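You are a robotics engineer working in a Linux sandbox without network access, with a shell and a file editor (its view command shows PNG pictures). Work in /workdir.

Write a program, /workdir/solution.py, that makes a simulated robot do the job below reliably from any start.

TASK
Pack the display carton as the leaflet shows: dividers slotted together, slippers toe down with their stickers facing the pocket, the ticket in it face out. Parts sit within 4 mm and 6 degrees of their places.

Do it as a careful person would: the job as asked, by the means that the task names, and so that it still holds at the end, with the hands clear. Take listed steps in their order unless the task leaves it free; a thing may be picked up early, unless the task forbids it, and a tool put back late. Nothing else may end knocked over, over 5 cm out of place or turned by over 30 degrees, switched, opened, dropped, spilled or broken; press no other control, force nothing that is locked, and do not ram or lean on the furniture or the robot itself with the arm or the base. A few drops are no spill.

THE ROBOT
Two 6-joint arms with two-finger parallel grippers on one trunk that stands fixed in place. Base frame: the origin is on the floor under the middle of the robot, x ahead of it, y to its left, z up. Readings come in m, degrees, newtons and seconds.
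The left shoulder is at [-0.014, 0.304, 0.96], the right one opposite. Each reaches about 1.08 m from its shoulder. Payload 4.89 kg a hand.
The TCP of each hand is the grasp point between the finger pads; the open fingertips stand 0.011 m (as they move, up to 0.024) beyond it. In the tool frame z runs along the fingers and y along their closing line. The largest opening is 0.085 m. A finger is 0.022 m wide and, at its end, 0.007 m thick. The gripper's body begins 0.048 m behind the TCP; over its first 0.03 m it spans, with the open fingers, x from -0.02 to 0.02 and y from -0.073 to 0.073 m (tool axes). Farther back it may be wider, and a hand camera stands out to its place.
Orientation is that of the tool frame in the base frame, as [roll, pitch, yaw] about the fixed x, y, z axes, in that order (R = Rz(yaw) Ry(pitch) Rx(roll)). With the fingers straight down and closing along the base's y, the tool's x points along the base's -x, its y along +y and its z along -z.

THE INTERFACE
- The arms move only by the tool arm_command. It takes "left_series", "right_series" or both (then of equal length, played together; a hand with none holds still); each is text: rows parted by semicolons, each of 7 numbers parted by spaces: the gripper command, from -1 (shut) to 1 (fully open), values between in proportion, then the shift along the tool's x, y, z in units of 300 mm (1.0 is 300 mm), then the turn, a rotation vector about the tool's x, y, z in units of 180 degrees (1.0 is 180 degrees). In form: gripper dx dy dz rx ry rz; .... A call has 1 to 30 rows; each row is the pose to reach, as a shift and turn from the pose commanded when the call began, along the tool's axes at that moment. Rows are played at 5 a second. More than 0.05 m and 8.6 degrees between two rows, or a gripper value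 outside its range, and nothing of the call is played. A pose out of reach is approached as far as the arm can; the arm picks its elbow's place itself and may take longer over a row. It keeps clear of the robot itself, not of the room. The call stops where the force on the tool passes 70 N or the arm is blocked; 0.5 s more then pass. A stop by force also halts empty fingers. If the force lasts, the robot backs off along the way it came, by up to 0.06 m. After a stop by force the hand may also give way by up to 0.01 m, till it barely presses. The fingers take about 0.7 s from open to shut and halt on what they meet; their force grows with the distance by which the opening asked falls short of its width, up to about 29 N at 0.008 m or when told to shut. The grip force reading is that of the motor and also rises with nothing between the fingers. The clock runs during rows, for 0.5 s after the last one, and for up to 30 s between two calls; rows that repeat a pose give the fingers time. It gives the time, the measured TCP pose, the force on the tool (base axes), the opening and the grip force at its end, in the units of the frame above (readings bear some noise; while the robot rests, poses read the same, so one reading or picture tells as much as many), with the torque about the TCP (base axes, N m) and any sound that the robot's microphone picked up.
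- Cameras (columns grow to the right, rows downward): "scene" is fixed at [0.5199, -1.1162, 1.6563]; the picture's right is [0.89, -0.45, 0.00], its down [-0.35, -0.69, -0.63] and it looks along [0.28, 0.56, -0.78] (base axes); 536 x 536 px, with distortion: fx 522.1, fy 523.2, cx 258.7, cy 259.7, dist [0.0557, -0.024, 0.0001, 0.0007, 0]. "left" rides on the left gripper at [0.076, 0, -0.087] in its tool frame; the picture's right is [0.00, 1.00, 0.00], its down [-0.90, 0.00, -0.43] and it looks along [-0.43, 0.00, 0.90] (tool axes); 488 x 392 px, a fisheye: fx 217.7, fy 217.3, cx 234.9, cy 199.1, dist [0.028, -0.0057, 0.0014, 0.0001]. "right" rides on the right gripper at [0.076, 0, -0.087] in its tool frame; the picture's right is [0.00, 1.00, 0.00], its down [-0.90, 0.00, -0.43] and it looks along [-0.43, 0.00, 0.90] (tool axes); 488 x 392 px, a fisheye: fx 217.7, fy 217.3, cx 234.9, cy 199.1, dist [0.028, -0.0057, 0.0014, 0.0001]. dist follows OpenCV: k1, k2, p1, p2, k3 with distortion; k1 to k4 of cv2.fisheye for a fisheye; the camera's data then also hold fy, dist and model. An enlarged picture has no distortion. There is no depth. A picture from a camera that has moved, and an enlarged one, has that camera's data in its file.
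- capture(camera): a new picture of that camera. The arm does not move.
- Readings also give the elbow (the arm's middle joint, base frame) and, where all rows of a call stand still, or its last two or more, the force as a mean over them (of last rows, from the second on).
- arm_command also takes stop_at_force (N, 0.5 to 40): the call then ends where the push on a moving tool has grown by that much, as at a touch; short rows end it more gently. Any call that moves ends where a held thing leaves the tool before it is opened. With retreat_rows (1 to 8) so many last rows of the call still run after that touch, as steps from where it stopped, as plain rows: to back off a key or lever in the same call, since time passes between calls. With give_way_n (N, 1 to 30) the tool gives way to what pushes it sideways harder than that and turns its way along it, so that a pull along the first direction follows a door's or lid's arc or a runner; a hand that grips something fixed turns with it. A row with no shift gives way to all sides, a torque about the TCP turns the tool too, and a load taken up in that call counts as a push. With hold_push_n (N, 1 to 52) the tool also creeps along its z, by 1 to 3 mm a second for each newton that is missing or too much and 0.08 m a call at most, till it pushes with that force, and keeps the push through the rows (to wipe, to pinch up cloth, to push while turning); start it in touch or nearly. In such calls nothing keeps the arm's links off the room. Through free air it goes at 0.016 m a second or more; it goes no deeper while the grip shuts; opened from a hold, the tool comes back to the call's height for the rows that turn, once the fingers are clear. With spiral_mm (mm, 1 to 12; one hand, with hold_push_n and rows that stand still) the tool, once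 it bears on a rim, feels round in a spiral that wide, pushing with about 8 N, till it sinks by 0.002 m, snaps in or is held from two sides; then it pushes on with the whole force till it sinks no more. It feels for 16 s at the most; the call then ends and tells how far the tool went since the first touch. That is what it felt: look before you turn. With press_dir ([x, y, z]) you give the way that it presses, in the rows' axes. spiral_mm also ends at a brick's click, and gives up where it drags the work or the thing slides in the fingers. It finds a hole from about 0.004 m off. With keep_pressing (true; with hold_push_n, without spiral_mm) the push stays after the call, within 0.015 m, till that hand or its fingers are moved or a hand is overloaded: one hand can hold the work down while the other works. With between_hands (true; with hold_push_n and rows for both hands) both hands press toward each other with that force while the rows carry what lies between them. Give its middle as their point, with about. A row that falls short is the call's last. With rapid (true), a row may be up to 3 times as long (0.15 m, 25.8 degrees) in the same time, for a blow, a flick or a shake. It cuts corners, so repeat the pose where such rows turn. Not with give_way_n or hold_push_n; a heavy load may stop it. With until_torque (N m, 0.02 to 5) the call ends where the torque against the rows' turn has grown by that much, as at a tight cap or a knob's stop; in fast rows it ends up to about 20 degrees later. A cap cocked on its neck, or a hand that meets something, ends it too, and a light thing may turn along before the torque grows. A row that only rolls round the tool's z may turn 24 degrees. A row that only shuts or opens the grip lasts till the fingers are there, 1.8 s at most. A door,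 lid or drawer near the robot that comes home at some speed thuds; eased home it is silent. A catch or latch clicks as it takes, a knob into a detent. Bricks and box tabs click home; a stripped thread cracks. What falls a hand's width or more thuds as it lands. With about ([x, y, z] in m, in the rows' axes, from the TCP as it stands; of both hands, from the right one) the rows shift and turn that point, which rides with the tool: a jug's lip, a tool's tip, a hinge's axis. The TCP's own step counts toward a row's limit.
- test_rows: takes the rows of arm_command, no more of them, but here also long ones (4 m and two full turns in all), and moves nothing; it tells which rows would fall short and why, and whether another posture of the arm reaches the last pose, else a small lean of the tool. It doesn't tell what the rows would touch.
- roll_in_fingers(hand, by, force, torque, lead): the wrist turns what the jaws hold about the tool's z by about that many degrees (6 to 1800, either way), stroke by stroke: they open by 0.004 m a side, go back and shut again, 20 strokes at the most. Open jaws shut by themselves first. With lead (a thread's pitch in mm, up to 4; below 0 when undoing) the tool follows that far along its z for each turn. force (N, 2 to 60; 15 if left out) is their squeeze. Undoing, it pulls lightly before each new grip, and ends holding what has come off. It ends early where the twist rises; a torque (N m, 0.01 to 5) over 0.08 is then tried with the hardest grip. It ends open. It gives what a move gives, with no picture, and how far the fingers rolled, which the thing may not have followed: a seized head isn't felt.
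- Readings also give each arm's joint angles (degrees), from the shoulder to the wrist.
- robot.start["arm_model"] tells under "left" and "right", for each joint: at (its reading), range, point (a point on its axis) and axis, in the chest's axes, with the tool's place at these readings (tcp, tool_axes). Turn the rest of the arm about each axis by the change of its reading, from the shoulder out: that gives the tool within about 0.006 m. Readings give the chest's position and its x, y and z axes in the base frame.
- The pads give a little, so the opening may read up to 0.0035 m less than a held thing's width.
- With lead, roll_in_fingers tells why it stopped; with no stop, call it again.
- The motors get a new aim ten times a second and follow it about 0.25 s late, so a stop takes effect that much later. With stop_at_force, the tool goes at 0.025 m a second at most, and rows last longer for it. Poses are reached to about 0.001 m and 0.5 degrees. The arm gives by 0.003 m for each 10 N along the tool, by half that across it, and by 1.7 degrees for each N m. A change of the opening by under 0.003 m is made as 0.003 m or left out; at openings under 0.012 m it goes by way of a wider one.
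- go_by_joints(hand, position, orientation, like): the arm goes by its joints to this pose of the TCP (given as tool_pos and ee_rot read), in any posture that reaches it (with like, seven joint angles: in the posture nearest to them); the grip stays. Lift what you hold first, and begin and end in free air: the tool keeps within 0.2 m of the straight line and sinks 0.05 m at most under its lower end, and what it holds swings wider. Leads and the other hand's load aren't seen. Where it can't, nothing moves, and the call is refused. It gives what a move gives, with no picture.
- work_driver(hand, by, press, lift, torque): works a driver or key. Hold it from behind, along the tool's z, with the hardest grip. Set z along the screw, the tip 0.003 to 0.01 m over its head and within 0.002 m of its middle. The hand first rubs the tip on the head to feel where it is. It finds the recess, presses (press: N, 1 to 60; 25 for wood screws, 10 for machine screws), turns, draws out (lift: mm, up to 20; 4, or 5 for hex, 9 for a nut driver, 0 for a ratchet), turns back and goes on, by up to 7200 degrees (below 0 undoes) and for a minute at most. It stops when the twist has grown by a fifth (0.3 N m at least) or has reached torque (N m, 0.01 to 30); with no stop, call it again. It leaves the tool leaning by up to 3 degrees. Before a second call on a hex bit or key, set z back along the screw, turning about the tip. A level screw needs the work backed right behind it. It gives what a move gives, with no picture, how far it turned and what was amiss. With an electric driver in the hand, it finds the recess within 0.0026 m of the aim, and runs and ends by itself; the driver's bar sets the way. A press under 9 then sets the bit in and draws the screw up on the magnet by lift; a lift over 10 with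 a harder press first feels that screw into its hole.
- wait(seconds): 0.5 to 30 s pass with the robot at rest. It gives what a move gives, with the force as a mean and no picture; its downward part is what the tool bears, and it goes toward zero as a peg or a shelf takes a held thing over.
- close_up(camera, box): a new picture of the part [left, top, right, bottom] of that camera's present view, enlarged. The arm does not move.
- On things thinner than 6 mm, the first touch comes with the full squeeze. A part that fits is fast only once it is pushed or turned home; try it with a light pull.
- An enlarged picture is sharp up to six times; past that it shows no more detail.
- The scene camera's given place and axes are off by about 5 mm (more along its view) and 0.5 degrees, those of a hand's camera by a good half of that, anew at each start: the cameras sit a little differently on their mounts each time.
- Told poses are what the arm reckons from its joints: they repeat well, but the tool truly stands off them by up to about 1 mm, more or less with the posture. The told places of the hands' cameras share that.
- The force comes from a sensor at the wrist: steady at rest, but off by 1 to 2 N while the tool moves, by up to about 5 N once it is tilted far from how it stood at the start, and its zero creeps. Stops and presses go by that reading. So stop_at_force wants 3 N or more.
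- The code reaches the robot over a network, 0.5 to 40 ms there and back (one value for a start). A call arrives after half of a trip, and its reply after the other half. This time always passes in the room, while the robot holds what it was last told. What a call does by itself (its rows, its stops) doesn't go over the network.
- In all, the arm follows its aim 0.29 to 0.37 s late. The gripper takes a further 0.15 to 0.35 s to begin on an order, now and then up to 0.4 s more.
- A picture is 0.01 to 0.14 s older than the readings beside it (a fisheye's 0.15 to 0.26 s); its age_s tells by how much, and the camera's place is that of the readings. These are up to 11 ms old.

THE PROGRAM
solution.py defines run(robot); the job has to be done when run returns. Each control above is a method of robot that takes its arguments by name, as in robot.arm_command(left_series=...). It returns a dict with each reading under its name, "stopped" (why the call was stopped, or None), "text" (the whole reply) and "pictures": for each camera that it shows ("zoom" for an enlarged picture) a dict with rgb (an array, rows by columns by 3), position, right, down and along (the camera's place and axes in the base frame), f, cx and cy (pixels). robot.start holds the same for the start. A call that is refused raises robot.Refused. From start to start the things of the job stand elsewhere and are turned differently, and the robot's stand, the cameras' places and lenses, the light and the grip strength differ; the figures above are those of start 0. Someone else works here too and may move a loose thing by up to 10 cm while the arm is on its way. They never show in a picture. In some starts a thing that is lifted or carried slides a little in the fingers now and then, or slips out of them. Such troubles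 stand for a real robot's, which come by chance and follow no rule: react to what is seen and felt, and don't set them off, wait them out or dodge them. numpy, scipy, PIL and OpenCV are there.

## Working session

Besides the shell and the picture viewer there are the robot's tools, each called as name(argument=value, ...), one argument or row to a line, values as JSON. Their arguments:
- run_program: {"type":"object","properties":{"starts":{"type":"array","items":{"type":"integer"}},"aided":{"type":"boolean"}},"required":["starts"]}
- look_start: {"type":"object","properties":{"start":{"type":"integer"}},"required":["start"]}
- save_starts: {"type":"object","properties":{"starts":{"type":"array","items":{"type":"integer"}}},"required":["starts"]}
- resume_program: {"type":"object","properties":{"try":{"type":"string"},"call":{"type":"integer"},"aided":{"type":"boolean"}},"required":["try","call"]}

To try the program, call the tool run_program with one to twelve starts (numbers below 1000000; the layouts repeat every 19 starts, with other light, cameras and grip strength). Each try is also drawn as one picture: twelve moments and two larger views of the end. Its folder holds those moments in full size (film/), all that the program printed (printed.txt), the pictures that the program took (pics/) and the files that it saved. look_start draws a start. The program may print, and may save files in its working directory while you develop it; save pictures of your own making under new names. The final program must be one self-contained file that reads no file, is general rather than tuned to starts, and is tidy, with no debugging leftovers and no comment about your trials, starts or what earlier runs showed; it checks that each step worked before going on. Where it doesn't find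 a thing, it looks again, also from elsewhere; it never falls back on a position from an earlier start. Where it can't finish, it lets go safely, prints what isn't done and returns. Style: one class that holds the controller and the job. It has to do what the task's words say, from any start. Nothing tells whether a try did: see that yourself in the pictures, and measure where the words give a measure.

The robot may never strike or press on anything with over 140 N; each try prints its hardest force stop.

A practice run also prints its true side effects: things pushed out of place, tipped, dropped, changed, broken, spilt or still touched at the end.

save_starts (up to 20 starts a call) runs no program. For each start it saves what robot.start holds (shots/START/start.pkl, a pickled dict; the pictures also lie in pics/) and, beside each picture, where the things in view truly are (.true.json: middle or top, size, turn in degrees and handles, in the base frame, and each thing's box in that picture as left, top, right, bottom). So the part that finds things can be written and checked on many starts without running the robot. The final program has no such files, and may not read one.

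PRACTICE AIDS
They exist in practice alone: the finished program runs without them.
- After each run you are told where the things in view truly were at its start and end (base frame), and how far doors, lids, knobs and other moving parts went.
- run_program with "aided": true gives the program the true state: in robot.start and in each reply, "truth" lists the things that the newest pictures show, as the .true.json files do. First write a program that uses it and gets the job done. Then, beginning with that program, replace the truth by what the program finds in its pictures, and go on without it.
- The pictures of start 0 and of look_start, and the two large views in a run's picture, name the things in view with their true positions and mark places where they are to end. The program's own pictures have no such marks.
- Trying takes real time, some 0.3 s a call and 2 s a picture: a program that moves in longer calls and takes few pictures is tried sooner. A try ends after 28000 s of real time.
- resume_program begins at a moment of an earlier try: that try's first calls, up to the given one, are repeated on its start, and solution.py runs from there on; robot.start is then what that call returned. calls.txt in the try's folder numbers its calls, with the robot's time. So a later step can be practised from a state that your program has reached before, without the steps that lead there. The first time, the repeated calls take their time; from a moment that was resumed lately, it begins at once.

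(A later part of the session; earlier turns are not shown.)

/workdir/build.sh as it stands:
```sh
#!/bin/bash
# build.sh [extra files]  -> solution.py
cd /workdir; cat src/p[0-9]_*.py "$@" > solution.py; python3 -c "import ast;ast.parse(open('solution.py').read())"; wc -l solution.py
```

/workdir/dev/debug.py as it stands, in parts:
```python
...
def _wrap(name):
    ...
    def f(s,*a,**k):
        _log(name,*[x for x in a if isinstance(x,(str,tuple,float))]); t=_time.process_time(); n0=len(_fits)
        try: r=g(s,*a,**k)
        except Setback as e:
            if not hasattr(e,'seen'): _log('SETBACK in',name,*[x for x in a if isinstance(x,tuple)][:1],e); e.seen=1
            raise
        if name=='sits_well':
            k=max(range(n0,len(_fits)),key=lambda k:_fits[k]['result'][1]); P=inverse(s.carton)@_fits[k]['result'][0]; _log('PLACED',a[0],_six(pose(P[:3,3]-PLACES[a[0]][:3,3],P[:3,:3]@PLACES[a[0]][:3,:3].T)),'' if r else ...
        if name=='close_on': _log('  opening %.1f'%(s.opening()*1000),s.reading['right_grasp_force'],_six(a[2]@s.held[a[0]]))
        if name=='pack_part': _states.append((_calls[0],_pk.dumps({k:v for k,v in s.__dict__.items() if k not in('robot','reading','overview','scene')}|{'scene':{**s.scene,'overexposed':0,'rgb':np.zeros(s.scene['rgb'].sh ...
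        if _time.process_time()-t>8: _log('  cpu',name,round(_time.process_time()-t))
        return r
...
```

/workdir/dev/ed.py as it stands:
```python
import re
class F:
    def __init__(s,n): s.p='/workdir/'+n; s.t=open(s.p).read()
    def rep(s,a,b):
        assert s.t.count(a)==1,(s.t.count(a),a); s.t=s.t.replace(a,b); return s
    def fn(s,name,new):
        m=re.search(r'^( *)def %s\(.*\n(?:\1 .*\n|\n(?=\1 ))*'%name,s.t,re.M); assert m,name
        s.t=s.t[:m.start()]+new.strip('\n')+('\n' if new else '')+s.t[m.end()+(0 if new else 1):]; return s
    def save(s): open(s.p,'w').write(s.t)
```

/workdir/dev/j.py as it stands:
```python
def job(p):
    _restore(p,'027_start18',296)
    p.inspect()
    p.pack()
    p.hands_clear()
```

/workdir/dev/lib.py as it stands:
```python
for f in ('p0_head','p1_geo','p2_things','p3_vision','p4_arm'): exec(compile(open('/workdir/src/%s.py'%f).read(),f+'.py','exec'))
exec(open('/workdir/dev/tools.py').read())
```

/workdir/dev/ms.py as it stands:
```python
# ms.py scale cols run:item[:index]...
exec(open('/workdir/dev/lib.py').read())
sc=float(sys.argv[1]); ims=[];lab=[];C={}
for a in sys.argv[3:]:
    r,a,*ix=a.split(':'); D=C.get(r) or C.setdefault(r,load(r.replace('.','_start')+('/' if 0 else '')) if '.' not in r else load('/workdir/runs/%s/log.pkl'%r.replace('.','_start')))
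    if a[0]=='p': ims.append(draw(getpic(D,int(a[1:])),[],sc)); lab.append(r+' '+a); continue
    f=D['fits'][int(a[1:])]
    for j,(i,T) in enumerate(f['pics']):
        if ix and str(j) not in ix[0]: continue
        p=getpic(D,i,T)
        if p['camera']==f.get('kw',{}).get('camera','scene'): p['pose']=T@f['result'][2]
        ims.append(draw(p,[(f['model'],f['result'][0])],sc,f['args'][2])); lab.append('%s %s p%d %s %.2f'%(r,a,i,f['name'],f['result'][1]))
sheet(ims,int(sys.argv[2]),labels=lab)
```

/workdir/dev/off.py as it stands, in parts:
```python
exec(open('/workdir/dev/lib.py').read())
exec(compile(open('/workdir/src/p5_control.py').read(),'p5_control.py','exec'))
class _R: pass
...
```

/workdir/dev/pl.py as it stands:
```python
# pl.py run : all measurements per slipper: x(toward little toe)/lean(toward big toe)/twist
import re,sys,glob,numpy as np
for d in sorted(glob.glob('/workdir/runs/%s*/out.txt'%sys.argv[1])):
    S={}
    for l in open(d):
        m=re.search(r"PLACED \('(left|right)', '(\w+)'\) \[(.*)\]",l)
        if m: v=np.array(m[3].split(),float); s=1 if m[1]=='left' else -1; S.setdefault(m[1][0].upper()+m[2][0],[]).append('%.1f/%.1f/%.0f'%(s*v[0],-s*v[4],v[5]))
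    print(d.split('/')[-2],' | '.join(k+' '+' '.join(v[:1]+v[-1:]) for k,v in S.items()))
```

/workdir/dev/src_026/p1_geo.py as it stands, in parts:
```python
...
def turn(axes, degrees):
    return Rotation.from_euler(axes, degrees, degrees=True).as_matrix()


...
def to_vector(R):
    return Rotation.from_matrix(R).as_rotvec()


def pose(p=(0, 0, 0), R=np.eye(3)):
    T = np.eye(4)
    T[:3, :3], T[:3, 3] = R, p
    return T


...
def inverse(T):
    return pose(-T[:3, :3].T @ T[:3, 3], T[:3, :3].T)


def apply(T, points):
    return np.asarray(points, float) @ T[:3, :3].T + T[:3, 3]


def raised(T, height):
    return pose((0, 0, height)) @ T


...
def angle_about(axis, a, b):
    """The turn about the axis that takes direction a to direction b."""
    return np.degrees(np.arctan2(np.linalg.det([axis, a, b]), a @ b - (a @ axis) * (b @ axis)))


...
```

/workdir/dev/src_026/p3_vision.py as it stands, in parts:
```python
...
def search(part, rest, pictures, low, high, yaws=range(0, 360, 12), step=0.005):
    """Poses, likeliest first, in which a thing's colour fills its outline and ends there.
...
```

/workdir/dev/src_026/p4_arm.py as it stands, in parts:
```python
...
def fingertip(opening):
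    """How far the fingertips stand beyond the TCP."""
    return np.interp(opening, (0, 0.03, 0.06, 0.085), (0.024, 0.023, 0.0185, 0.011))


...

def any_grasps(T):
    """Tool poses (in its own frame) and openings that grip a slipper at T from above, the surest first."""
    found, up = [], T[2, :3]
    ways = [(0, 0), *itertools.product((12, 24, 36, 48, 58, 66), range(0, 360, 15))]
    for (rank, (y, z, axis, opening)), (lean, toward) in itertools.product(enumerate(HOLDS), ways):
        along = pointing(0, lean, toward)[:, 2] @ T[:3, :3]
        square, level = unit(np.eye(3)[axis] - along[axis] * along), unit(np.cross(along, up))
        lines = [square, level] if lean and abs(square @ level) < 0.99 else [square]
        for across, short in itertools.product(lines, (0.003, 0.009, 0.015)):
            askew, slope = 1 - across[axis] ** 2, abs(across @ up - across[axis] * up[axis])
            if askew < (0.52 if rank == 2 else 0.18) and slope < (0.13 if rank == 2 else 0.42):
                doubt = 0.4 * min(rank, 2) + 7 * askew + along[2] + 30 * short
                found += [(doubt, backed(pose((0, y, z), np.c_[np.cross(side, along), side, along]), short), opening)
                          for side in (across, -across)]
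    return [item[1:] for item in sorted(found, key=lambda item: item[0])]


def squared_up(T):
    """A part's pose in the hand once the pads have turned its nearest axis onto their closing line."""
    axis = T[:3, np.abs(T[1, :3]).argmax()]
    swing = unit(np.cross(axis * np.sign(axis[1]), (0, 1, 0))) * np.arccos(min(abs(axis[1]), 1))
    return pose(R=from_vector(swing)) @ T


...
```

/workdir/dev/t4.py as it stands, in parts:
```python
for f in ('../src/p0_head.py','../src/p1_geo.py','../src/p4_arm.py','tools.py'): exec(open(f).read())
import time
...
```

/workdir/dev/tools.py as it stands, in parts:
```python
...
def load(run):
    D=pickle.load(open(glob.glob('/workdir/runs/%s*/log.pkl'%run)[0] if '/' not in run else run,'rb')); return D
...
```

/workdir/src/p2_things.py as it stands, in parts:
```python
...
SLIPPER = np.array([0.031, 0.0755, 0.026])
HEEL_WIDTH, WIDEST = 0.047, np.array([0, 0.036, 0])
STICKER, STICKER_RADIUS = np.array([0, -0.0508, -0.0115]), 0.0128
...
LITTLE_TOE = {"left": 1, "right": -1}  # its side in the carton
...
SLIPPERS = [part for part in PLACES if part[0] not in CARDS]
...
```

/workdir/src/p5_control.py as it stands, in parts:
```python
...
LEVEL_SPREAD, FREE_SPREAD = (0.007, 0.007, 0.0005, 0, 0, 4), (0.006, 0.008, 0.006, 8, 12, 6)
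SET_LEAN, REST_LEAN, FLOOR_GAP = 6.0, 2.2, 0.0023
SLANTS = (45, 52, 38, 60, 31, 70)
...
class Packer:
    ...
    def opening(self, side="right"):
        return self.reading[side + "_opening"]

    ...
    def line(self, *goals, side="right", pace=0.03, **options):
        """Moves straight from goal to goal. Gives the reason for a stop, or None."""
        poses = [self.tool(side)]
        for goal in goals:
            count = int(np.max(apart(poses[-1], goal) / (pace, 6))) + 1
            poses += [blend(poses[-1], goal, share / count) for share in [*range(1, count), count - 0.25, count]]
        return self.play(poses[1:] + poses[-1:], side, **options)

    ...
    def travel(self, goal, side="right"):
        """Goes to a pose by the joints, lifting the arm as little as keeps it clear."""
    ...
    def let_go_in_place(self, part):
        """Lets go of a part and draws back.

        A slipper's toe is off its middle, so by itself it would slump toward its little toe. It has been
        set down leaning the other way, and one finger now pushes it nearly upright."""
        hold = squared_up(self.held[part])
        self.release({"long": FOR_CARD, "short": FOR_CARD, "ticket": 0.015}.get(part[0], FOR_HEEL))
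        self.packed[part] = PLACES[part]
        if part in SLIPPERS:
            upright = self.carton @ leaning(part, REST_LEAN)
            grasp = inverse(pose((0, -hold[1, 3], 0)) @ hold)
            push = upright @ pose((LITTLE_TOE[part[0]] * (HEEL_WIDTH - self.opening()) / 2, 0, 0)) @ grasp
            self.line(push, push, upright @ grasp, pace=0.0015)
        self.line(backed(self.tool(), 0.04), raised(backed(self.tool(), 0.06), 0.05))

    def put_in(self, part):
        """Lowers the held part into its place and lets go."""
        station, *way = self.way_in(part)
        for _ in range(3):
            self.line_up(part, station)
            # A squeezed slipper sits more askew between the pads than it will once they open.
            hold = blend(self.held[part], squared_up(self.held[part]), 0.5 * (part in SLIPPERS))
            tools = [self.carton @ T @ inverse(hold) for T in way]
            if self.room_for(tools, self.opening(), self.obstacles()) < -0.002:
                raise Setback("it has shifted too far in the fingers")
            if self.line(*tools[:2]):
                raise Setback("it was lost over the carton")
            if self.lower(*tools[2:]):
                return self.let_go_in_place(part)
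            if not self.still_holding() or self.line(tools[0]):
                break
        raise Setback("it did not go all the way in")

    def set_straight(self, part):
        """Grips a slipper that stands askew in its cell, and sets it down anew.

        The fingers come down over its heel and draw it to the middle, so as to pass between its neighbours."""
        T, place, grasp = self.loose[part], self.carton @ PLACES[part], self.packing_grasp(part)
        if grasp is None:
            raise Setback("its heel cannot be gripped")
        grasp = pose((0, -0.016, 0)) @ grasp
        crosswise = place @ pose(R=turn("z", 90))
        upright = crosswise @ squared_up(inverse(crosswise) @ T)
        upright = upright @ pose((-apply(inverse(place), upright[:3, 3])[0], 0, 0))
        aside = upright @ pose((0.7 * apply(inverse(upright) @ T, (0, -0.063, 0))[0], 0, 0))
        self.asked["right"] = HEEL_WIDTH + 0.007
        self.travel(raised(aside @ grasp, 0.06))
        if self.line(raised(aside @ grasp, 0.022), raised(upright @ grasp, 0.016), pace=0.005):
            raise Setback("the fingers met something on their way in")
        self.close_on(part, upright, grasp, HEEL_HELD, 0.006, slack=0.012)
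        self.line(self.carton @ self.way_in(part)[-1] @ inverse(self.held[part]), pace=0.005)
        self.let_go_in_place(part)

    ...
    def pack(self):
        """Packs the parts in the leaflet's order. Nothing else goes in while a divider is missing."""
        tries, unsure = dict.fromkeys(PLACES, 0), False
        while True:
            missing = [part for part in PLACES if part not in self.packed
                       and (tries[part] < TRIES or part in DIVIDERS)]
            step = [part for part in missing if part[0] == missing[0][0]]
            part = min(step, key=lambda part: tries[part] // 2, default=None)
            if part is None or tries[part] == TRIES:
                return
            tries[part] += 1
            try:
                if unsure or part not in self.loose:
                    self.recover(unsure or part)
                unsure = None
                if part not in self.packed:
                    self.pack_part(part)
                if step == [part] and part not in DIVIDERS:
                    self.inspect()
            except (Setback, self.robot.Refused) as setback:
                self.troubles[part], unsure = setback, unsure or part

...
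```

```bash
cd /workdir && grep -vE " fit |sits_well|let_go|release|close_on \(" runs/028*/out.txt | sed -E "s/ +/ /g; s/\('(.)[a-z]*', '(.)[a-z]*'\)/\1\2/" | cut -c1-130 | head -70
```

```text
 581 c0 inspect
 583 c4 PLACED lg [ 0.6 -0.7 -0.1 -0.3 -3.3 1.3] 
 583 c4 PLACED ry [ 0.1 -1.1 -0.1 -0.3 3.7 1. ] 
 583 c4 PLACED rp [ 0. -0.8 0. -0.5 5.3 0.7] 
 583 c4 PLACED rg [ 0.8 -0.9 -0.1 -0.2 4.3 0.7] 
 583 c4 PLACED tc [ 0.3 0.1 1.4 -0.1 0. 0.2] 
 583 c4 pack_part lb
 583 c4 set_straight lb
 596 c9 opening 26.8 40.6 [-0.6 1.3 -0.4 0.1 -0. 0. ]
 605 c15 PLACED lb [ 0.9 -1.2 -0.1 0.1 -3.6 -0.5] 
 605 c15 pack_part lp
 605 c15 set_straight lp
 613 c19 MOVED right blue toddler slipper [0.868, -0.474, 0.82] 95.0 -> [0.868, -0.481, 0.82] 95.0 90 [0.741, 0.899] tool [0.93, -
 616 c20 opening 26.8 40.4 [-0.9 1. -0. 0.2 0. 0. ]
 626 c26 PLACED lp [ 0.7 -1.6 -0.1 0.2 -3.9 -0.5] 
 626 c26 pack_part ly
 626 c26 set_straight ly
 632 c29 MOVED left yellow toddler slipper [0.929, -0.331, 0.82] 88.0 -> [0.929, -0.337, 0.82] 88.0 90 [0.742, 0.897] tool [0.93, 
 637 c31 opening 26.8 40.6 [ 0.3 0.4 -0.1 0.1 0. -0. ]
 640 c34 MOVED left yellow toddler slipper [0.929, -0.331, 0.82] 89.0 -> [0.928, -0.337, 0.82] 89.0 90 [0.742, 0.897] tool [0.93, 
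 646 c37 PLACED ly [-0.1 -1.3 -0.1 0.1 -4.2 0.4] 
 646 c37 inspect
 649 c41 PLACED lg [ 0.3 -0.8 -0.1 -0.2 -3.3 1.4] 
 649 c41 PLACED lb [ 0.1 -1.4 -0.1 0. -3.5 -0.6] 
 649 c41 PLACED lp [-0.3 -1.8 -0.1 0.1 -4.1 -0.3] 
 649 c41 PLACED ly [-0.6 -1.4 -0.1 -0.1 -4.3 0.5] 
 649 c41 PLACED ry [-0.4 -0.9 -0.1 -0.3 3.3 0.9] 
 649 c41 PLACED tc [-0.4 -0. 1.6 -0.1 -0. 0.1] 
 649 c41 pack_part rp
 649 c41 set_straight rp
 658 c45 STOP row 1 (right hand): the held thing left the tool; the comma [-0.1, -0.6, 0.7] 0.0324
 662 c47 opening 27.2 42.5 [ 0.2 0.3 0.7 0. 0. -0. ]
 672 c53 PLACED rp [-1.5 0.2 -0. -0.5 3.6 1.5] 
 672 c53 pack_part rb
 672 c53 set_straight rb
 679 c57 MOVED left pink toddler slipper [0.927, -0.405, 0.82] 89.0 -> [0.927, -0.399, 0.82] 89.0 90 [0.74, 0.899] tool [0.87, -0.
 682 c58 opening 27.2 39.4 [-0.4 0.7 0.3 -0.1 0. 0. ]
 692 c64 inspect rb
 694 c68 PLACED lg [ 0.8 -0.8 -0. -0.2 -3.2 1.5] 
 694 c68 PLACED lb [ 0.6 -1.5 -0.1 -0. -3.3 -0.7] 
 694 c68 PLACED ry [-0.1 -1. -0.1 -0.4 3.2 0.8] 
 694 c68 PLACED rp [-1.2 -0.5 0.1 -0.5 3.7 -0. ] 
 694 c68 PLACED tc [ 0.2 0.1 1.3 -0.2 0. 0.2] 
 694 c68 pack_part lp
 694 c68 set_straight lp
 707 c73 opening 27.2 38.0 [-0.4 -0.1 -0.2 0.1 0. -0. ]
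 717 c79 PLACED lp [ 1. -1.8 -0.1 0.3 -3.4 -0.9] 
 717 c79 pack_part ly
 717 c79 set_straight ly
 724 c83 MOVED right pink toddler slipper [0.87, -0.404, 0.82] 89.0 -> [0.87, -0.411, 0.82] 89.0 90 [0.741, 0.899] tool [0.93, -0.
 728 c84 opening 26.8 42.3 [ 0.1 0.2 0.8 0.4 -0. 0. ]
 737 c90 PLACED ly [ 0.7 -1.2 -0.1 0.1 -3.3 0.2] 
 737 c90 inspect
 740 c94 PLACED lg [ 0.4 -0.6 -0.1 -0.2 -3.1 1.4] 
 740 c94 PLACED lb [ 0.1 -1.3 -0.1 0. -3.2 -0.7] 
 740 c94 PLACED lp [ 0.1 -2. -0.1 0.1 -3.6 -0.8] 
 740 c94 PLACED ly [ 0.1 -1.4 -0.1 -0. -3.3 0.4] 
 740 c94 PLACED ry [-0.6 -1. -0. -0.3 3. 0.9] 
 740 c94 PLACED tc [-0.4 0.1 1.5 -0.1 -0. 0.2] 
 740 c94 pack_part rp
 740 c94 set_straight rp
 748 c98 MOVED left yellow toddler slipper [0.928, -0.337, 0.82] 89.0 -> [0.929, -0.331, 0.82] 89.0 90 [0.741, 0.899] tool [0.87, 
 748 c98 STOP row 1 (right hand): the held thing left the tool; the comma [-0.5, -1.2, 0.5] 0.0288
 752 c100 opening 27.2 43.0 [ 0.2 -0.1 -0.4 -0.1 0. -0. ]
 762 c106 PLACED rp [ 0.5 0.7 -0.1 -0.7 5. 0.7] 
 762 c106 pack_part rb
 762 c106 set_straight rb
 769 c110 MOVED left pink toddler slipper [0.926, -0.406, 0.82] 88.0 -> [0.927, -0.399, 0.82] 88.0 90 [0.741, 0.899] tool [0.87, -
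 773 c111 opening 27.6 36.7 [-0.1 -0.1 -0.2 0.2 -0. 0. ]
 782 c117 PLACED rb [-1.4 -1.1 -0. -0.4 0.7 4.8] 
```

```bash
cd /workdir && cat > dev/tw.py <<'E'
exec(open('/workdir/dev/lib.py').read())
import re
for d in sorted(sum([glob.glob('/workdir/runs/%s*/'%a) for a in sys.argv[1:]],[])):
    rows=[];seen=set(); D=load(d+'log.pkl')
    for l in open(d+'out.txt'):
        m=re.search(r'fit (\d+) measure_held q (\S+) \[(.*?)\]',l)
        if m:
            f=D['fits'][int(m[1])]
            if f['result'][1]>bq:
                bq=f['result'][1]; H=inverse(D['pics'][f['pics'][0][0]]['tool'])@f['result'][0]; h=np.degrees(to_vector((inverse(squared_up(H))@H)[:3,:3])); G=inverse(H); sl=np.degrees(np.arctan2(G[1,2],-G[2,2])); tip=apply(G,(0,0,0.023))*1000; op=D['pics'][f['pics'][0][0]]['opening']*1000
        if re.search(r'c\d+ measure_held',l): bq=0
        m=re.search(r"PLACED \('(left|right)', '(\w+)'\) \[(.*)\]",l)
        if m and (m[1],m[2]) not in seen:
            seen.add((m[1],m[2])); v=np.array(m[3].split(),float); rows.append('%s%s q%.2f sl%.0f tip%.0f,%.0f,%.0f op%.1f roll%.1f yaw%.1f>%.1f'%(m[1][0].upper(),m[2][0],bq,sl,*tip,op,h[1],h[2],v[5]))
    print(d.split('/')[-2]); print('\n'.join(rows))
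E
python dev/tw.py 027
```

```text
027_start13
Lg q0.89 sl45 tip0,-38,-15 op29.5 roll4.1 yaw0.3>1.7
Lb q0.88 sl38 tip0,-38,-15 op29.5 roll1.0 yaw1.0>-0.3
Lp q0.92 sl45 tip0,-38,-14 op29.5 roll4.4 yaw0.7>-0.2
Ly q0.97 sl45 tip0,-37,-14 op29.5 roll0.8 yaw0.4>-0.3
Ry q0.88 sl45 tip1,-38,-15 op29.3 roll-1.1 yaw0.2>1.2
Rb q0.69 sl45 tip1,-37,-14 op29.3 roll4.9 yaw1.0>1.9
Rg q0.95 sl45 tip1,-38,-15 op29.3 roll2.9 yaw0.4>1.2
027_start18
Lg q0.89 sl45 tip0,-38,-14 op28.0 roll4.3 yaw0.4>0.9
Lb q0.82 sl48 tip-0,-44,-12 op28.0 roll4.6 yaw0.3>0.0
Lp q0.86 sl45 tip-0,-38,-13 op28.0 roll-2.9 yaw-0.0>-1.1
Ly q0.90 sl45 tip-0,-38,-14 op28.0 roll-3.2 yaw-0.3>-0.4
Ry q0.77 sl45 tip1,-39,-13 op28.0 roll5.6 yaw0.5>1.9
Rp q0.89 sl45 tip1,-38,-12 op28.0 roll5.9 yaw-0.1>2.6
Rb q0.70 sl45 tip1,-38,-13 op28.4 roll5.7 yaw-0.3>3.8
Rg q0.76 sl45 tip1,-39,-13 op28.0 roll5.2 yaw0.7>-0.1
```

```bash
cd /workdir/dev && cat > e.py <<'E'
from ed import F
f=F('src/p5_control.py')
f.rep('6.0, 2.2, 0.0023','5.5, 1.5, 0.0022')
f.rep('0.5 * (part in SLIPPERS)','0.8 * (part in SLIPPERS)')
f.rep('self.troubles[part], unsure = setback,','self.troubles[part], unsure = str(setback),')
f.rep('''            push = upright @ pose((LITTLE_TOE[part[0]] * (HEEL_WIDTH - self.opening()) / 2, 0, 0)) @ grasp
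''','''            push = upright @ pose((LITTLE_TOE[part[0]] * (heel_width(grasp) - self.opening()) / 2, 0, 0)) @ grasp
''')
f.rep('''        crosswise = place @ pose(R=turn("z", 90))
        upright = crosswise @ squared_up(inverse(crosswise) @ T)
        upright = upright @ pose((-apply(inverse(place), upright[:3, 3])[0], 0, 0))
''','''        upright = T @ pose(R=turn("z", angle_about(T[:3, 2], T[:3, 1], place[:3, 1])))
        upright = upright @ pose((-apply(inverse(place), upright[:3, 3])[0], 0, 0))
''')
f.rep('HEEL_WIDTH + 0.007','heel_width(grasp) + 0.011')
f.save()
f=F('src/p2_things.py')
f.rep('HEEL_WIDTH, WIDEST = 0.047, np.array([0, 0.036, 0])','WIDEST = np.array([0, 0.036, 0])').save()
f=F('src/p4_arm.py')
f.rep('''def any_grasps(T):''','''def heel_width(grasp):
    """How wide a slipper is between the fingertips of a heel grasp."""
    return 0.0545 + 0.22 * apply(grasp, (0, 0, fingertip(0.03)))[1]


def any_grasps(T):''').save()
E
python e.py; cd ..; ./build.sh dev/debug.py dev/j.py; cat > dev/lg.sh <<'E'
#!/bin/bash
# lg.sh run [from-call] [n]
grep -vE " fit |sits_well|let_go|release|close_on \(|lift_slipper|measure_held|line_up|put_in|take_|empty_hand|  opening|approach_slipper \(.*\)$|TRUE" /workdir/runs/$1*/out.txt | awk -v f=${2:-0} '{split($2,a,"c"); if (a[2]>=f) print}' | sed -E "s/ +/ /g; s/\('(.)[a-z]*', '(.)[a-z]* ?([0-9]?)'\)/\1\2\3/g; s/ toddler slipper//; s/ tool \[.*//" | cut -c1-140 | awk '{k=$2; if (k==p && $3=="PLACED") {$1="";$2="";$3=""; printf " |%s",$0} else printf "\n%s",$0; p=k}' | sed -E 's/ +/ /g' | head -${3:-40}; echo
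E
chmod +x dev/lg.sh
```

```text
1492 solution.py
```

resume_program(
  try="027_start18",
  call=293,
  aided=true,
)

```text
start 18: the program ran to its end; ended at 856 s after 150 calls; force stops 0; side effects: none; picture: runs/029_start18/film.png
truly, at the start (base frame, m): display carton middle [0.895, -0.44, 0.782], turned -91.0 degrees; long divider middle [0.738, -0.47, 0.786], turned -90.0 degrees; size ticket middle [0.648, -0.547, 0.789], turned -90.0 degrees; short divider middle [0.693, -0.393, 0.786], turned -90.0 degrees; short divider middle [0.693, -0.547, 0.786], turned -90.0 degrees; short divider middle [0.648, -0.393, 0.786], turned -90.0 degrees; left yellow toddler slipper middle [0.962, -0.091, 0.766], turned 74.0 degrees; right yellow toddler slipper middle [0.723, -0.695, 0.766], turned -93.0 degrees; left pink toddler slipper middle [0.634, -0.832, 0.766], turned -130.0 degrees; right pink toddler slipper middle [0.884, -0.215, 0.766], turned -107.0 degrees; left blue toddler slipper middle [0.952, -0.73, 0.766], turned -114.0 degrees; right blue toddler slipper middle [0.708, -0.26, 0.766], turned -81.0 degrees; left green toddler slipper middle [0.704, -0.114, 0.766], turned 15.0 degrees; right green toddler slipper middle [0.801, -0.825, 0.766], turned 178.0 degrees; hinge pin middle [0.679, 0.11, 0.757], turned -90.0 degrees; cartridge fuse middle [0.675, 0.184, 0.759], turned -90.0 degrees
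truly, at the end (base frame, m): display carton middle [0.897, -0.44, 0.782], turned -91.0 degrees; long divider middle [0.9, -0.44, 0.782], turned -91.0 degrees; size ticket middle [0.834, -0.438, 0.801], turned -91.0 degrees; short divider middle [0.901, -0.439, 0.782], turned -1.0 degrees; short divider middle [0.902, -0.37, 0.782], turned -1.0 degrees; short divider middle [0.9, -0.509, 0.782], turned -2.0 degrees; left yellow toddler slipper middle [0.928, -0.337, 0.82], turned 89.0 degrees; right yellow toddler slipper middle [0.872, -0.334, 0.82], turned 90.0 degrees; left pink toddler slipper middle [0.928, -0.405, 0.82], turned 89.0 degrees; right pink toddler slipper middle [0.871, -0.402, 0.819], turned 89.0 degrees; left blue toddler slipper middle [0.926, -0.476, 0.82], turned 86.0 degrees; right blue toddler slipper middle [0.872, -0.471, 0.82], turned 89.0 degrees; left green toddler slipper middle [0.927, -0.546, 0.82], turned 91.0 degrees; right green toddler slipper middle [0.869, -0.54, 0.819], turned 88.0 degrees; insulating bar middle [0.74, 0.44, 0.765], turned -90.0 degrees
```

```bash
cd /workdir && sed -i "s/NOTE bad q %.2f fit %d/NOTE bad q %.2f f%d/" dev/debug.py; dev/lg.sh 029 0 30; python dev/sum.py 029 -p | grep -E "placed|true"
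```

```text
 581 c0 inspect
 583 c4 PLACED lg [ 0.6 -0.7 -0.1 -0.3 -3.3 1.4] | ry [ 0.1 -1.1 -0.1 -0.3 3.7 1. ] | rp [ 0. -0.8 0. -0.5 5.3 0.7] | rg [ 0.8 -0.9 -0.1 -0.2 4.3 0.7] | tc [ 0.3 0.1 1.4 -0.1 0. 0.2]
 583 c4 pack_part lb
 583 c4 set_straight lb
 607 c15 PLACED lb [ 1.9 -1.1 -0. 0. -1.8 -0.5] 
 607 c15 pack_part lp
 607 c15 set_straight lp
 614 c19 MOVED right blue [0.868, -0.475, 0.82] 95.0 -> [0.868, -0.481, 0.82] 95.0 90 [0.741, 0.899]
 620 c23 MOVED left pink [0.927, -0.399, 0.82] 89.0 -> [0.927, -0.407, 0.82] 89.0 90 [0.743, 0.897]
 628 c26 PLACED lp [ 1.7 -0.9 -0. -0. -2.4 -0.5] 
 628 c26 pack_part ly
 628 c26 set_straight ly
 649 c37 PLACED ly [ 1.4 -1.8 -0. 0.4 -2.4 -0.3] 
 649 c37 inspect
 652 c41 PLACED lg [ 1.3 -0.7 -0. -0.1 -1.9 1. ] | lb [ 1.1 -1.3 -0. -0. -1.7 -0.5] | lp [ 0.8 -1. -0. -0.2 -2.5 -0.4] | ly [ 0.9 -1.9 -0. 0.1 -2.3 0.1] | ry [-0.4 -0.9 -0. -0.3 3.3 1. ] | tc [-0.2 0. 1.6 -0.1 -0. 0.2]
 652 c41 pack_part rp
 652 c41 set_straight rp
 674 c52 PLACED rp [-1. -0.9 0. -0.3 2.6 1.5] 
 674 c52 pack_part rb
 674 c52 set_straight rb
 682 c56 MOVED left pink [0.927, -0.407, 0.82] 89.0 -> [0.928, -0.399, 0.82] 89.0 90 [0.741, 0.899]
 695 c63 PLACED rb [-1.6 -1.1 -0. -0.6 1. 1.6] 
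 695 c63 pack_part rg
 695 c63 set_straight rg
 703 c67 MOVED left blue [0.926, -0.476, 0.82] 89.0 -> [0.926, -0.468, 0.82] 89.0 90 [0.741, 0.899]
 709 c71 MOVED right green [0.867, -0.548, 0.82] 87.0 -> [0.867, -0.54, 0.82] 88.0 90 [0.744, 0.895]
 716 c74 PLACED rg [-2.5 -0.7 0. -0.2 1.3 -1.6] 
 716 c74 inspect
 718 c78 PLACED lg [ 1.9 -0.7 -0. -0.2 -1.7 0.8] | ly [-0.4 -1.7 -0.1 0.3 -3.2 -0.1] | ry [-0.8 -1.2 -0. -0.3 1.9 1. ] | rp [-2.3 -1.4 0. -0.1 1.3 -0.2] | rb [-2.3 -1.5 0. -0.3 0.7 0.7] | rg [-1.6 -0.9 -0. -0. 0.8 -0.4] | tc [ 0.3 -0. 1.6 -0.1 0. 0.2]

   placed Lg 2.1/1 Lb 2.5/4 Lp 1.4/3 Ly 2.1/2 Ry 1.8/1 Rp 3.2/0 Rb 2.7/2 Rg 2.3/0 Tc 1.3/0
   true Lg 2.6 Lb 3.4 Lp 2.5 Ly 3.9 Ry 2.3 Rp 2.9 Rb 2.6 Rg 2.5
```

```bash
cd /workdir/dev && cat > e.py <<'E'
from ed import F
f=F('src/p5_control.py')
f.rep('''        self.travel(raised(aside @ grasp, 0.06))
        if self.line(raised(aside @ grasp, 0.022), raised(upright @ grasp, 0.016), pace=0.005):''','''        self.travel(raised(aside @ grasp, 0.06))
        if self.line(raised(aside @ grasp, 0.022), pace=0.008) or self.line(raised(upright @ grasp, 0.016), pace=0.0006):''')
f.rep("self.line(push, push, upright @ grasp, pace=0.0015)","self.line(push, pace=0.0008)\n            self.line(upright @ grasp)")
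f.save()
E
python e.py; cd ..; ./build.sh dev/debug.py
```

```text
1488 solution.py
```

run_program(
  starts=[8,14,30],
  aided=true,
)

```text
start 8: the program ran to its end; ended at 620 s after 311 calls; force stops 0; side effects: none; picture: runs/030_start8/film.png
truly, at the start (base frame, m): display carton middle [0.935, -0.472, 0.782], turned -93.0 degrees; long divider middle [0.788, -0.47, 0.786], turned -90.0 degrees; size ticket middle [0.698, -0.547, 0.789], turned -90.0 degrees; short divider middle [0.743, -0.393, 0.786], turned -90.0 degrees; short divider middle [0.743, -0.547, 0.786], turned -90.0 degrees; short divider middle [0.698, -0.393, 0.786], turned -90.0 degrees; left yellow toddler slipper middle [0.988, -0.096, 0.766], turned 179.0 degrees; right yellow toddler slipper middle [0.709, -0.728, 0.766], turned 7.0 degrees; left pink toddler slipper middle [0.772, -0.872, 0.766], turned -79.0 degrees; right pink toddler slipper middle [0.941, -0.238, 0.766], turned -101.0 degrees; left blue toddler slipper middle [0.945, -0.73, 0.766], turned -109.0 degrees; right blue toddler slipper middle [0.745, -0.244, 0.766], turned -102.0 degrees; left green toddler slipper middle [0.751, -0.084, 0.766], turned -6.0 degrees; right green toddler slipper middle [0.807, -0.713, 0.766], turned -3.0 degrees; hinge pin middle [0.729, 0.11, 0.757], turned -90.0 degrees; cartridge fuse middle [0.725, 0.184, 0.759], turned -90.0 degrees
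truly, at the end (base frame, m): display carton middle [0.936, -0.471, 0.782], turned -93.0 degrees; long divider middle [0.939, -0.471, 0.782], turned -93.0 degrees; size ticket middle [0.873, -0.468, 0.801], turned -93.0 degrees; short divider middle [0.939, -0.471, 0.782], turned -4.0 degrees; short divider middle [0.943, -0.402, 0.782], turned -4.0 degrees; short divider middle [0.936, -0.54, 0.782], turned -3.0 degrees; left yellow toddler slipper middle [0.972, -0.372, 0.82], turned 86.0 degrees; right yellow toddler slipper middle [0.915, -0.365, 0.82], turned 87.0 degrees; left pink toddler slipper middle [0.97, -0.44, 0.82], turned 86.0 degrees; right pink toddler slipper middle [0.912, -0.433, 0.82], turned 86.0 degrees; left blue toddler slipper middle [0.965, -0.51, 0.819], turned 87.0 degrees; right blue toddler slipper middle [0.909, -0.501, 0.819], turned 86.0 degrees; left green toddler slipper middle [0.962, -0.579, 0.819], turned 87.0 degrees; right green toddler slipper middle [0.905, -0.571, 0.82], turned 86.0 degrees
The carton is packed.

start 14: the program ran to its end; ended at 589 s after 287 calls; force stops 0; side effects: none; picture: runs/030_start14/film.png
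truly, at the start (base frame, m): display carton middle [0.883, -0.429, 0.782], turned -83.0 degrees; long divider middle [0.738, -0.42, 0.786], turned -90.0 degrees; size ticket middle [0.648, -0.497, 0.789], turned -90.0 degrees; short divider middle [0.693, -0.343, 0.786], turned -90.0 degrees; short divider middle [0.693, -0.497, 0.786], turned -90.0 degrees; short divider middle [0.648, -0.343, 0.786], turned -90.0 degrees; left yellow toddler slipper middle [0.859, -0.022, 0.766], turned 12.0 degrees; right yellow toddler slipper middle [0.645, -0.654, 0.766], turned -115.0 degrees; left pink toddler slipper middle [0.703, -0.788, 0.766], turned 68.0 degrees; right pink toddler slipper middle [0.883, -0.214, 0.766], turned -86.0 degrees; left blue toddler slipper middle [0.854, -0.644, 0.766], turned -93.0 degrees; right blue toddler slipper middle [0.697, -0.201, 0.766], turned -90.0 degrees; left green toddler slipper middle [0.681, -0.051, 0.766], turned -175.0 degrees; right green toddler slipper middle [0.935, -0.769, 0.766], turned -117.0 degrees; hinge pin middle [0.679, 0.16, 0.757], turned -90.0 degrees; cartridge fuse middle [0.675, 0.234, 0.759], turned -90.0 degrees
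truly, at the end (base frame, m): display carton middle [0.884, -0.43, 0.782], turned -84.0 degrees; long divider middle [0.888, -0.429, 0.782], turned -84.0 degrees; size ticket middle [0.822, -0.437, 0.801], turned -84.0 degrees; short divider middle [0.889, -0.428, 0.782], turned 6.0 degrees; short divider middle [0.881, -0.36, 0.782], turned 5.0 degrees; short divider middle [0.896, -0.498, 0.782], turned 5.0 degrees; left yellow toddler slipper middle [0.904, -0.325, 0.82], turned 96.0 degrees; right yellow toddler slipper middle [0.847, -0.328, 0.82], turned 96.0 degrees; left pink toddler slipper middle [0.912, -0.392, 0.82], turned 96.0 degrees; right pink toddler slipper middle [0.853, -0.396, 0.82], turned 96.0 degrees; left blue toddler slipper middle [0.92, -0.462, 0.82], turned 96.0 degrees; right blue toddler slipper middle [0.861, -0.464, 0.82], turned 96.0 degrees; left green toddler slipper middle [0.927, -0.531, 0.82], turned 96.0 degrees; right green toddler slipper middle [0.868, -0.533, 0.82], turned 95.0 degrees; insulating bar middle [0.74, 0.49, 0.765], turned -90.0 degrees
The carton is packed.

start 30: the program ran to its end; ended at 437 s after 235 calls; force stops 0; side effects: none; picture: runs/030_start30/film.png
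truly, at the start (base frame, m): display carton middle [0.949, -0.376, 0.782], turned -94.0 degrees; long divider middle [0.788, -0.42, 0.786], turned -90.0 degrees; size ticket middle [0.698, -0.497, 0.789], turned -90.0 degrees; short divider middle [0.743, -0.343, 0.786], turned -90.0 degrees; short divider middle [0.743, -0.497, 0.786], turned -90.0 degrees; short divider middle [0.698, -0.343, 0.786], turned -90.0 degrees; left yellow toddler slipper middle [0.965, -0.006, 0.766], turned 38.0 degrees; right yellow toddler slipper middle [0.77, -0.648, 0.766], turned -98.0 degrees; left pink toddler slipper middle [0.749, -0.79, 0.766], turned -111.0 degrees; right pink toddler slipper middle [0.933, -0.148, 0.766], turned 76.0 degrees; left blue toddler slipper middle [0.949, -0.602, 0.766], turned -111.0 degrees; right blue toddler slipper middle [0.741, -0.147, 0.766], turned -88.0 degrees; left green toddler slipper middle [0.785, 0.002, 0.766], turned 48.0 degrees; right green toddler slipper middle [0.896, -0.79, 0.766], turned -4.0 degrees; hinge pin middle [0.729, 0.16, 0.757], turned -90.0 degrees; cartridge fuse middle [0.725, 0.234, 0.759], turned -90.0 degrees
truly, at the end (base frame, m): display carton middle [0.949, -0.375, 0.782], turned -94.0 degrees; long divider middle [0.953, -0.376, 0.782], turned -94.0 degrees; size ticket middle [0.698, -0.497, 0.789], turned -90.0 degrees; short divider middle [0.954, -0.377, 0.782], turned -4.0 degrees; short divider middle [0.959, -0.308, 0.782], turned -4.0 degrees; short divider middle [0.947, -0.445, 0.782], turned -4.0 degrees; left yellow toddler slipper middle [0.988, -0.278, 0.82], turned 86.0 degrees; right yellow toddler slipper middle [0.931, -0.268, 0.82], turned 85.0 degrees; left pink toddler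 slipper middle [0.983, -0.346, 0.82], turned 86.0 degrees; right pink toddler slipper middle [0.933, -0.148, 0.766], turned 76.0 degrees; left blue toddler slipper middle [0.979, -0.415, 0.82], turned 86.0 degrees; right blue toddler slipper middle [0.741, -0.147, 0.766], turned -88.0 degrees; left green toddler slipper middle [0.972, -0.483, 0.82], turned 86.0 degrees; right green toddler slipper middle [0.896, -0.79, 0.766], turned -4.0 degrees; fuse cap middle [0.885, 0.12, 0.754], turned -90.0 degrees; timer knob middle [0.82, 0.12, 0.749], turned -90.0 degrees
1.002353 is not a number from -1 to 1
1.002353 is not a number from -1 to 1
1.002353 is not a number from -1 to 1
The right hand could not be drawn back.
Not packed: right pink (1.002353 is not a number from -1 to 1), right blue (1.002353 is not a number from -1 to 1), right green (1.002353 is not a number from -1 to 1), ticket card (1.002353 is not a number from -1 to 1)
```

```bash
cd /workdir && python dev/pl.py 030; python dev/sum.py 030 -p | cut -c1-220
```

```text
030_start14 Lg 1.2/2.1/-0 2.2/0.9/-0 | Lb 1.8/2.5/-0 2.0/0.7/-0 | Lp 1.6/1.8/-1 0.2/3.2/0 | Ly 1.8/1.6/-0 1.7/1.2/0 | Ry 1.9/1.8/0 1.5/0.8/-0 | Rp 2.3/1.8/1 2.1/1.0/1 | Rb 2.1/1.8/0 1.8/0.6/0 | Rg 2.4/1.1/-0 1.5/0.6/-0
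030_start30 Lg 1.8/1.5/-0 1.6/1.2/-0 | Lb 1.6/2.9/0 1.9/2.3/0 | Lp 2.0/1.8/0 1.7/1.1/0 | Ly 2.3/1.5/1 1.5/1.0/0 | Ry 1.8/1.2/0 1.8/1.2/0
030_start8 Lg 2.2/1.0/0 2.8/0.4/0 | Lb 2.4/1.6/0 2.5/0.2/0 | Lp 2.6/0.7/1 2.0/1.3/0 | Ly 2.7/0.6/1 2.1/-0.1/0 | Ry 1.7/1.1/0 1.5/0.4/0 | Rp -3.7/8.2/0 2.0/0.5/0 | Rb 0.9/1.6/0 2.9/-1.7/0 | Rg 2.2/0.6/0 1.7/0.2/0
== 030_start14 582 c286 empty_hand
   placed Ld 0.4/0 Sd 0.2/0 Sd 0.2/0 Sd 0.5/0 Lg 2.3/1 Lb 2.1/1 Lp 0.4/3 Ly 1.9/1 Ry 1.6/1 Rp 2.4/1 Rb 1.9/1 Rg 1.9/1 Tc 1.4/1
   true Lg 2.3 Lb 2.0 Lp 2.1 Ly 3.7 Ry 2.4 Rp 3.5 Rb 2.9 Rg 2.6
== 030_start30 436 c234 empty_hand
   c209 close_on Rp the fingers met something on their way in
   placed Ld 0.3/0 Sd 0.2/0 Sd 0.5/0 Sd 0.7/0 Lg 1.9/1 Lb 1.9/2 Lp 2.0/1 Ly 2.3/1 Ry 2.1/1
   true Lg 2.6 Lb 2.0 Lp 2.5 Ly 2.6 Ry 3.3 Rp 199.3 Rb 322.4 Rg 317.8
== 030_start8 616 c310 empty_hand
   c185 approach_slipper Rp it is not where it was
   c196 Rp [ 3.7 2.4 3.4 -11.2 8.2 0.2] q 0.22 f218
   c263 Lp [ 3.8 -1.1 0. 0.1 1.1 0.4] q 0.97 f265
   c263 Ly [ 3.6 -1.5 -0. 0.5 1.7 0.3] q 0.90 f266
   placed Ld 1.5/0 Sd 0.5/0 Sd 0.6/0 Sd 0.5/0 Lg 3.0/1 Lb 3.0/1 Lp 2.0/1 Ly 2.6/1 Ry 1.7/1 Rp 2.0/1 Rb 2.9/2 Rg 1.7/1 Tc 1.3/0
   true Lg 3.0 Lb 3.1 Lp 1.8 Ly 3.5 Ry 1.8 Rp 1.9 Rb 2.9 Rg 1.8
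calibrate median 0.78 0.66@14:48 0.73@8:29 0.77@14:28 0.78@30:28 0.96@8:46
measure_held median 0.85 0.23@14:245 0.30@14:226 0.30@14:229 0.32@14:228 0.32@14:246
follow_carton median 0.94 0.81@8:209 0.83@30:176 0.86@14:231 0.87@14:186 0.87@14:249
sits_well median 0.82 0.15@14:312 0.17@8:220 0.19@14:265 0.19@14:310 0.19@8:216
see_again median 0.98 0.00@8:208 0.95@8:234 0.97@14:188 0.97@14:189 0.97@30:173
first placements 21 mean [ 1.7 -0.5  0.2 -0.4 -1.8  0. ] sd [1.3 0.9 0.7 2.4 1.5 0.5] x [-3.7  1.2  1.7  1.9  2.3  2.4  2.7]
```

```bash
cd /workdir && dev/lg.sh 030_start8 183 32; dev/lg.sh 030_start30 203 8; python dev/ms.py 0.6 4 030.8:f218 030.8:f212:02 2>&1 | tail -1; grep -E "c1(8[5-9]|9[0-6]) +fit" runs/030_start8/out.txt | cut -c1-100 | tail -12
```

```text
 385 c183 PLACED ry [-1.7 0.1 -0. 0.2 1.1 0.4] 
 385 c183 pack_part rp
 385 c183 approach_slipper rp 0.058
 385 c184 MOVED right pink [0.941, -0.238, 0.766] -101.0 -> [0.912, -0.17, 0.766] -98.0 0 [0.74, 0.792]
 391 c185 SETBACK in approach_slipper rp it is not where it was
 391 c185 recover rp
 391 c185 survey
 405 c192 inspect rp
 408 c196 PLACED lg [ 1.8 -1.2 -0. 0. -0.4 0.4] | lb [ 2.5 -1.6 0. 0.2 -0.4 0.5] | lp [ 2.9 -1. 0. -0. 0. 0.6] | ly [ 2.1 -1.2 -0. 0.3 -0.1 1. ] | ry [-1.7 -0.7 -0. -0.1 0.8 0.2] | rp [ 3.7 2.4 3.4 -11.2 8.2 0.2] NOTE bad q 0.22 f218
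 408 c196 find_cards
 418 c200 find_slippers
 418 c200 pack_part rp
 418 c200 approach_slipper rp 0.058
 455 c217 MOVED right pink [0.912, -0.441, 0.82] 86.0 -> [0.912, -0.435, 0.82] 86.0 90 [0.743, 0.896]
 462 c221 PLACED rp [-1. 0.4 -0. -0.2 2.2 -0.1] 
 462 c221 pack_part rb
 462 c221 approach_slipper rb 0.058
 499 c240 PLACED rb [-0.9 0.5 -0. -0.3 1.6 0.2] 
 499 c240 pack_part rg
 499 c240 approach_slipper rg 0.058
 528 c255 MOVED right green [0.905, -0.577, 0.82] 86.0 -> [0.905, -0.571, 0.82] 86.0 90 [0.744, 0.895]
 535 c259 PLACED rg [-2.2 1. 0. -0.1 0.6 0.1] 
 535 c259 inspect
 538 c263 PLACED lg [ 2.7 -1.2 0. -0.1 -0.6 0.6] | lb [ 1.9 -1.6 -0. 0.3 -1. 0.4] | lp [ 3.8 -1.1 0. 0.1 1.1 0.4] NOTE bad q 0.97 f265 | ly [ 3.6 -1.5 -0. 0.5 1.7 0.3] NOTE bad q 0.90 f266 | ry [-1.3 -1. -0. -0.1 0.7 0.2] | rp [-1.3 -0.2 -0. -0.1 1.5 0.1] | rb [-2.1 -0. -0. -0.2 -0.3 0.2] | rg [-1.8 0.1 -0. -0.4 0.4 0. ]
 538 c263 pack_part lp
 538 c263 set_straight lp
 563 c276 PLACED lp [ 2.2 0.4 0. -0.3 -1.7 0. ] 
 563 c276 pack_part ly
 563 c276 set_straight ly
 586 c289 PLACED ly [ 2.5 -1.1 0. 0.2 -0.4 0.5] 
 586 c289 inspect


 428 c206 PLACED ry [-1.8 -1.1 -0. 0.2 1.2 0.3] 
 428 c206 pack_part rp
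 428 c206 relay_slipper rp
 428 c206 open_grasps rp
 428 c206 spot_for rp
 428 c206 approach_slipper rp 0.085
 433 c209 touch row 3 (right hand): the force on the tool changed by as muc [-0.7, 1.7, -0.2] 0.0851

  408 c196   fit 210 follow_carton q 0.93 [-1.8  0.4 -0.4  0.   0.  -0.1] cam [-0.6 -0.1  0.   0.   
  408 c196   fit 211 sits_well q 0.99 [-0.1  0.   1.2 -0.  -0.4 -0.6] cam [-0.7 -0.3  0.   0.   0.  
  408 c196   fit 212 sits_well q 0.97 [-0.8  0.   1.6 -0.3 -0.5 -0.6] cam [-0.7 -0.2  0.   0.   0.  
  408 c196   fit 213 sits_well q 0.98 [-1.3  0.   1.   0.  -0.6 -1. ] cam [-0.7 -0.   0.   0.   0.  
  408 c196   fit 214 sits_well q 0.98 [-0.4  0.   1.2 -0.3 -1.  -0.9] cam [-0.7  0.   0.   0.   0.  
  408 c196   fit 215 sits_well q 0.86 [ 0.1  0.   0.7  0.1 -0.2  0.2] cam [-0.5  0.1  0.   0.   0.  
  408 c196   fit 216 sits_well q 0.19 [-5.4  0.4  2.8 -2.9 -0.2 -7.7] cam [-0.2 -0.3  0.   0.   0.  
  408 c196   fit 217 sits_well q 0.21 [-0.1  0.1  2.9 -3.5 -0.3  0.2] cam [ 0.2 -0.4  0.   0.   0.  
  408 c196   fit 218 sits_well q 0.22 [-5.4  0.3 -1.7  2.2 -0.8 -7.1] cam [ 0.  -0.1  0.   0.   0.  
  408 c196   fit 219 sits_well q 0.22 [-0.1  0.  -2.   2.4  0.2  0.6] cam [-0.  0.  0.  0.  0.  0.] 
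  408 c196   fit 220 sits_well q 0.17 [-5.4  0.3  1.6 -1.6  0.6 -7.3] cam [0.2 0.  0.  0.  0.  0. ] 
  408 c196   fit 221 sits_well q 0.22 [-0.4  0.   2.3 -2.9  0.9  0.4] cam [0.1 0.5 0.  0.  0.  0. ] 
```

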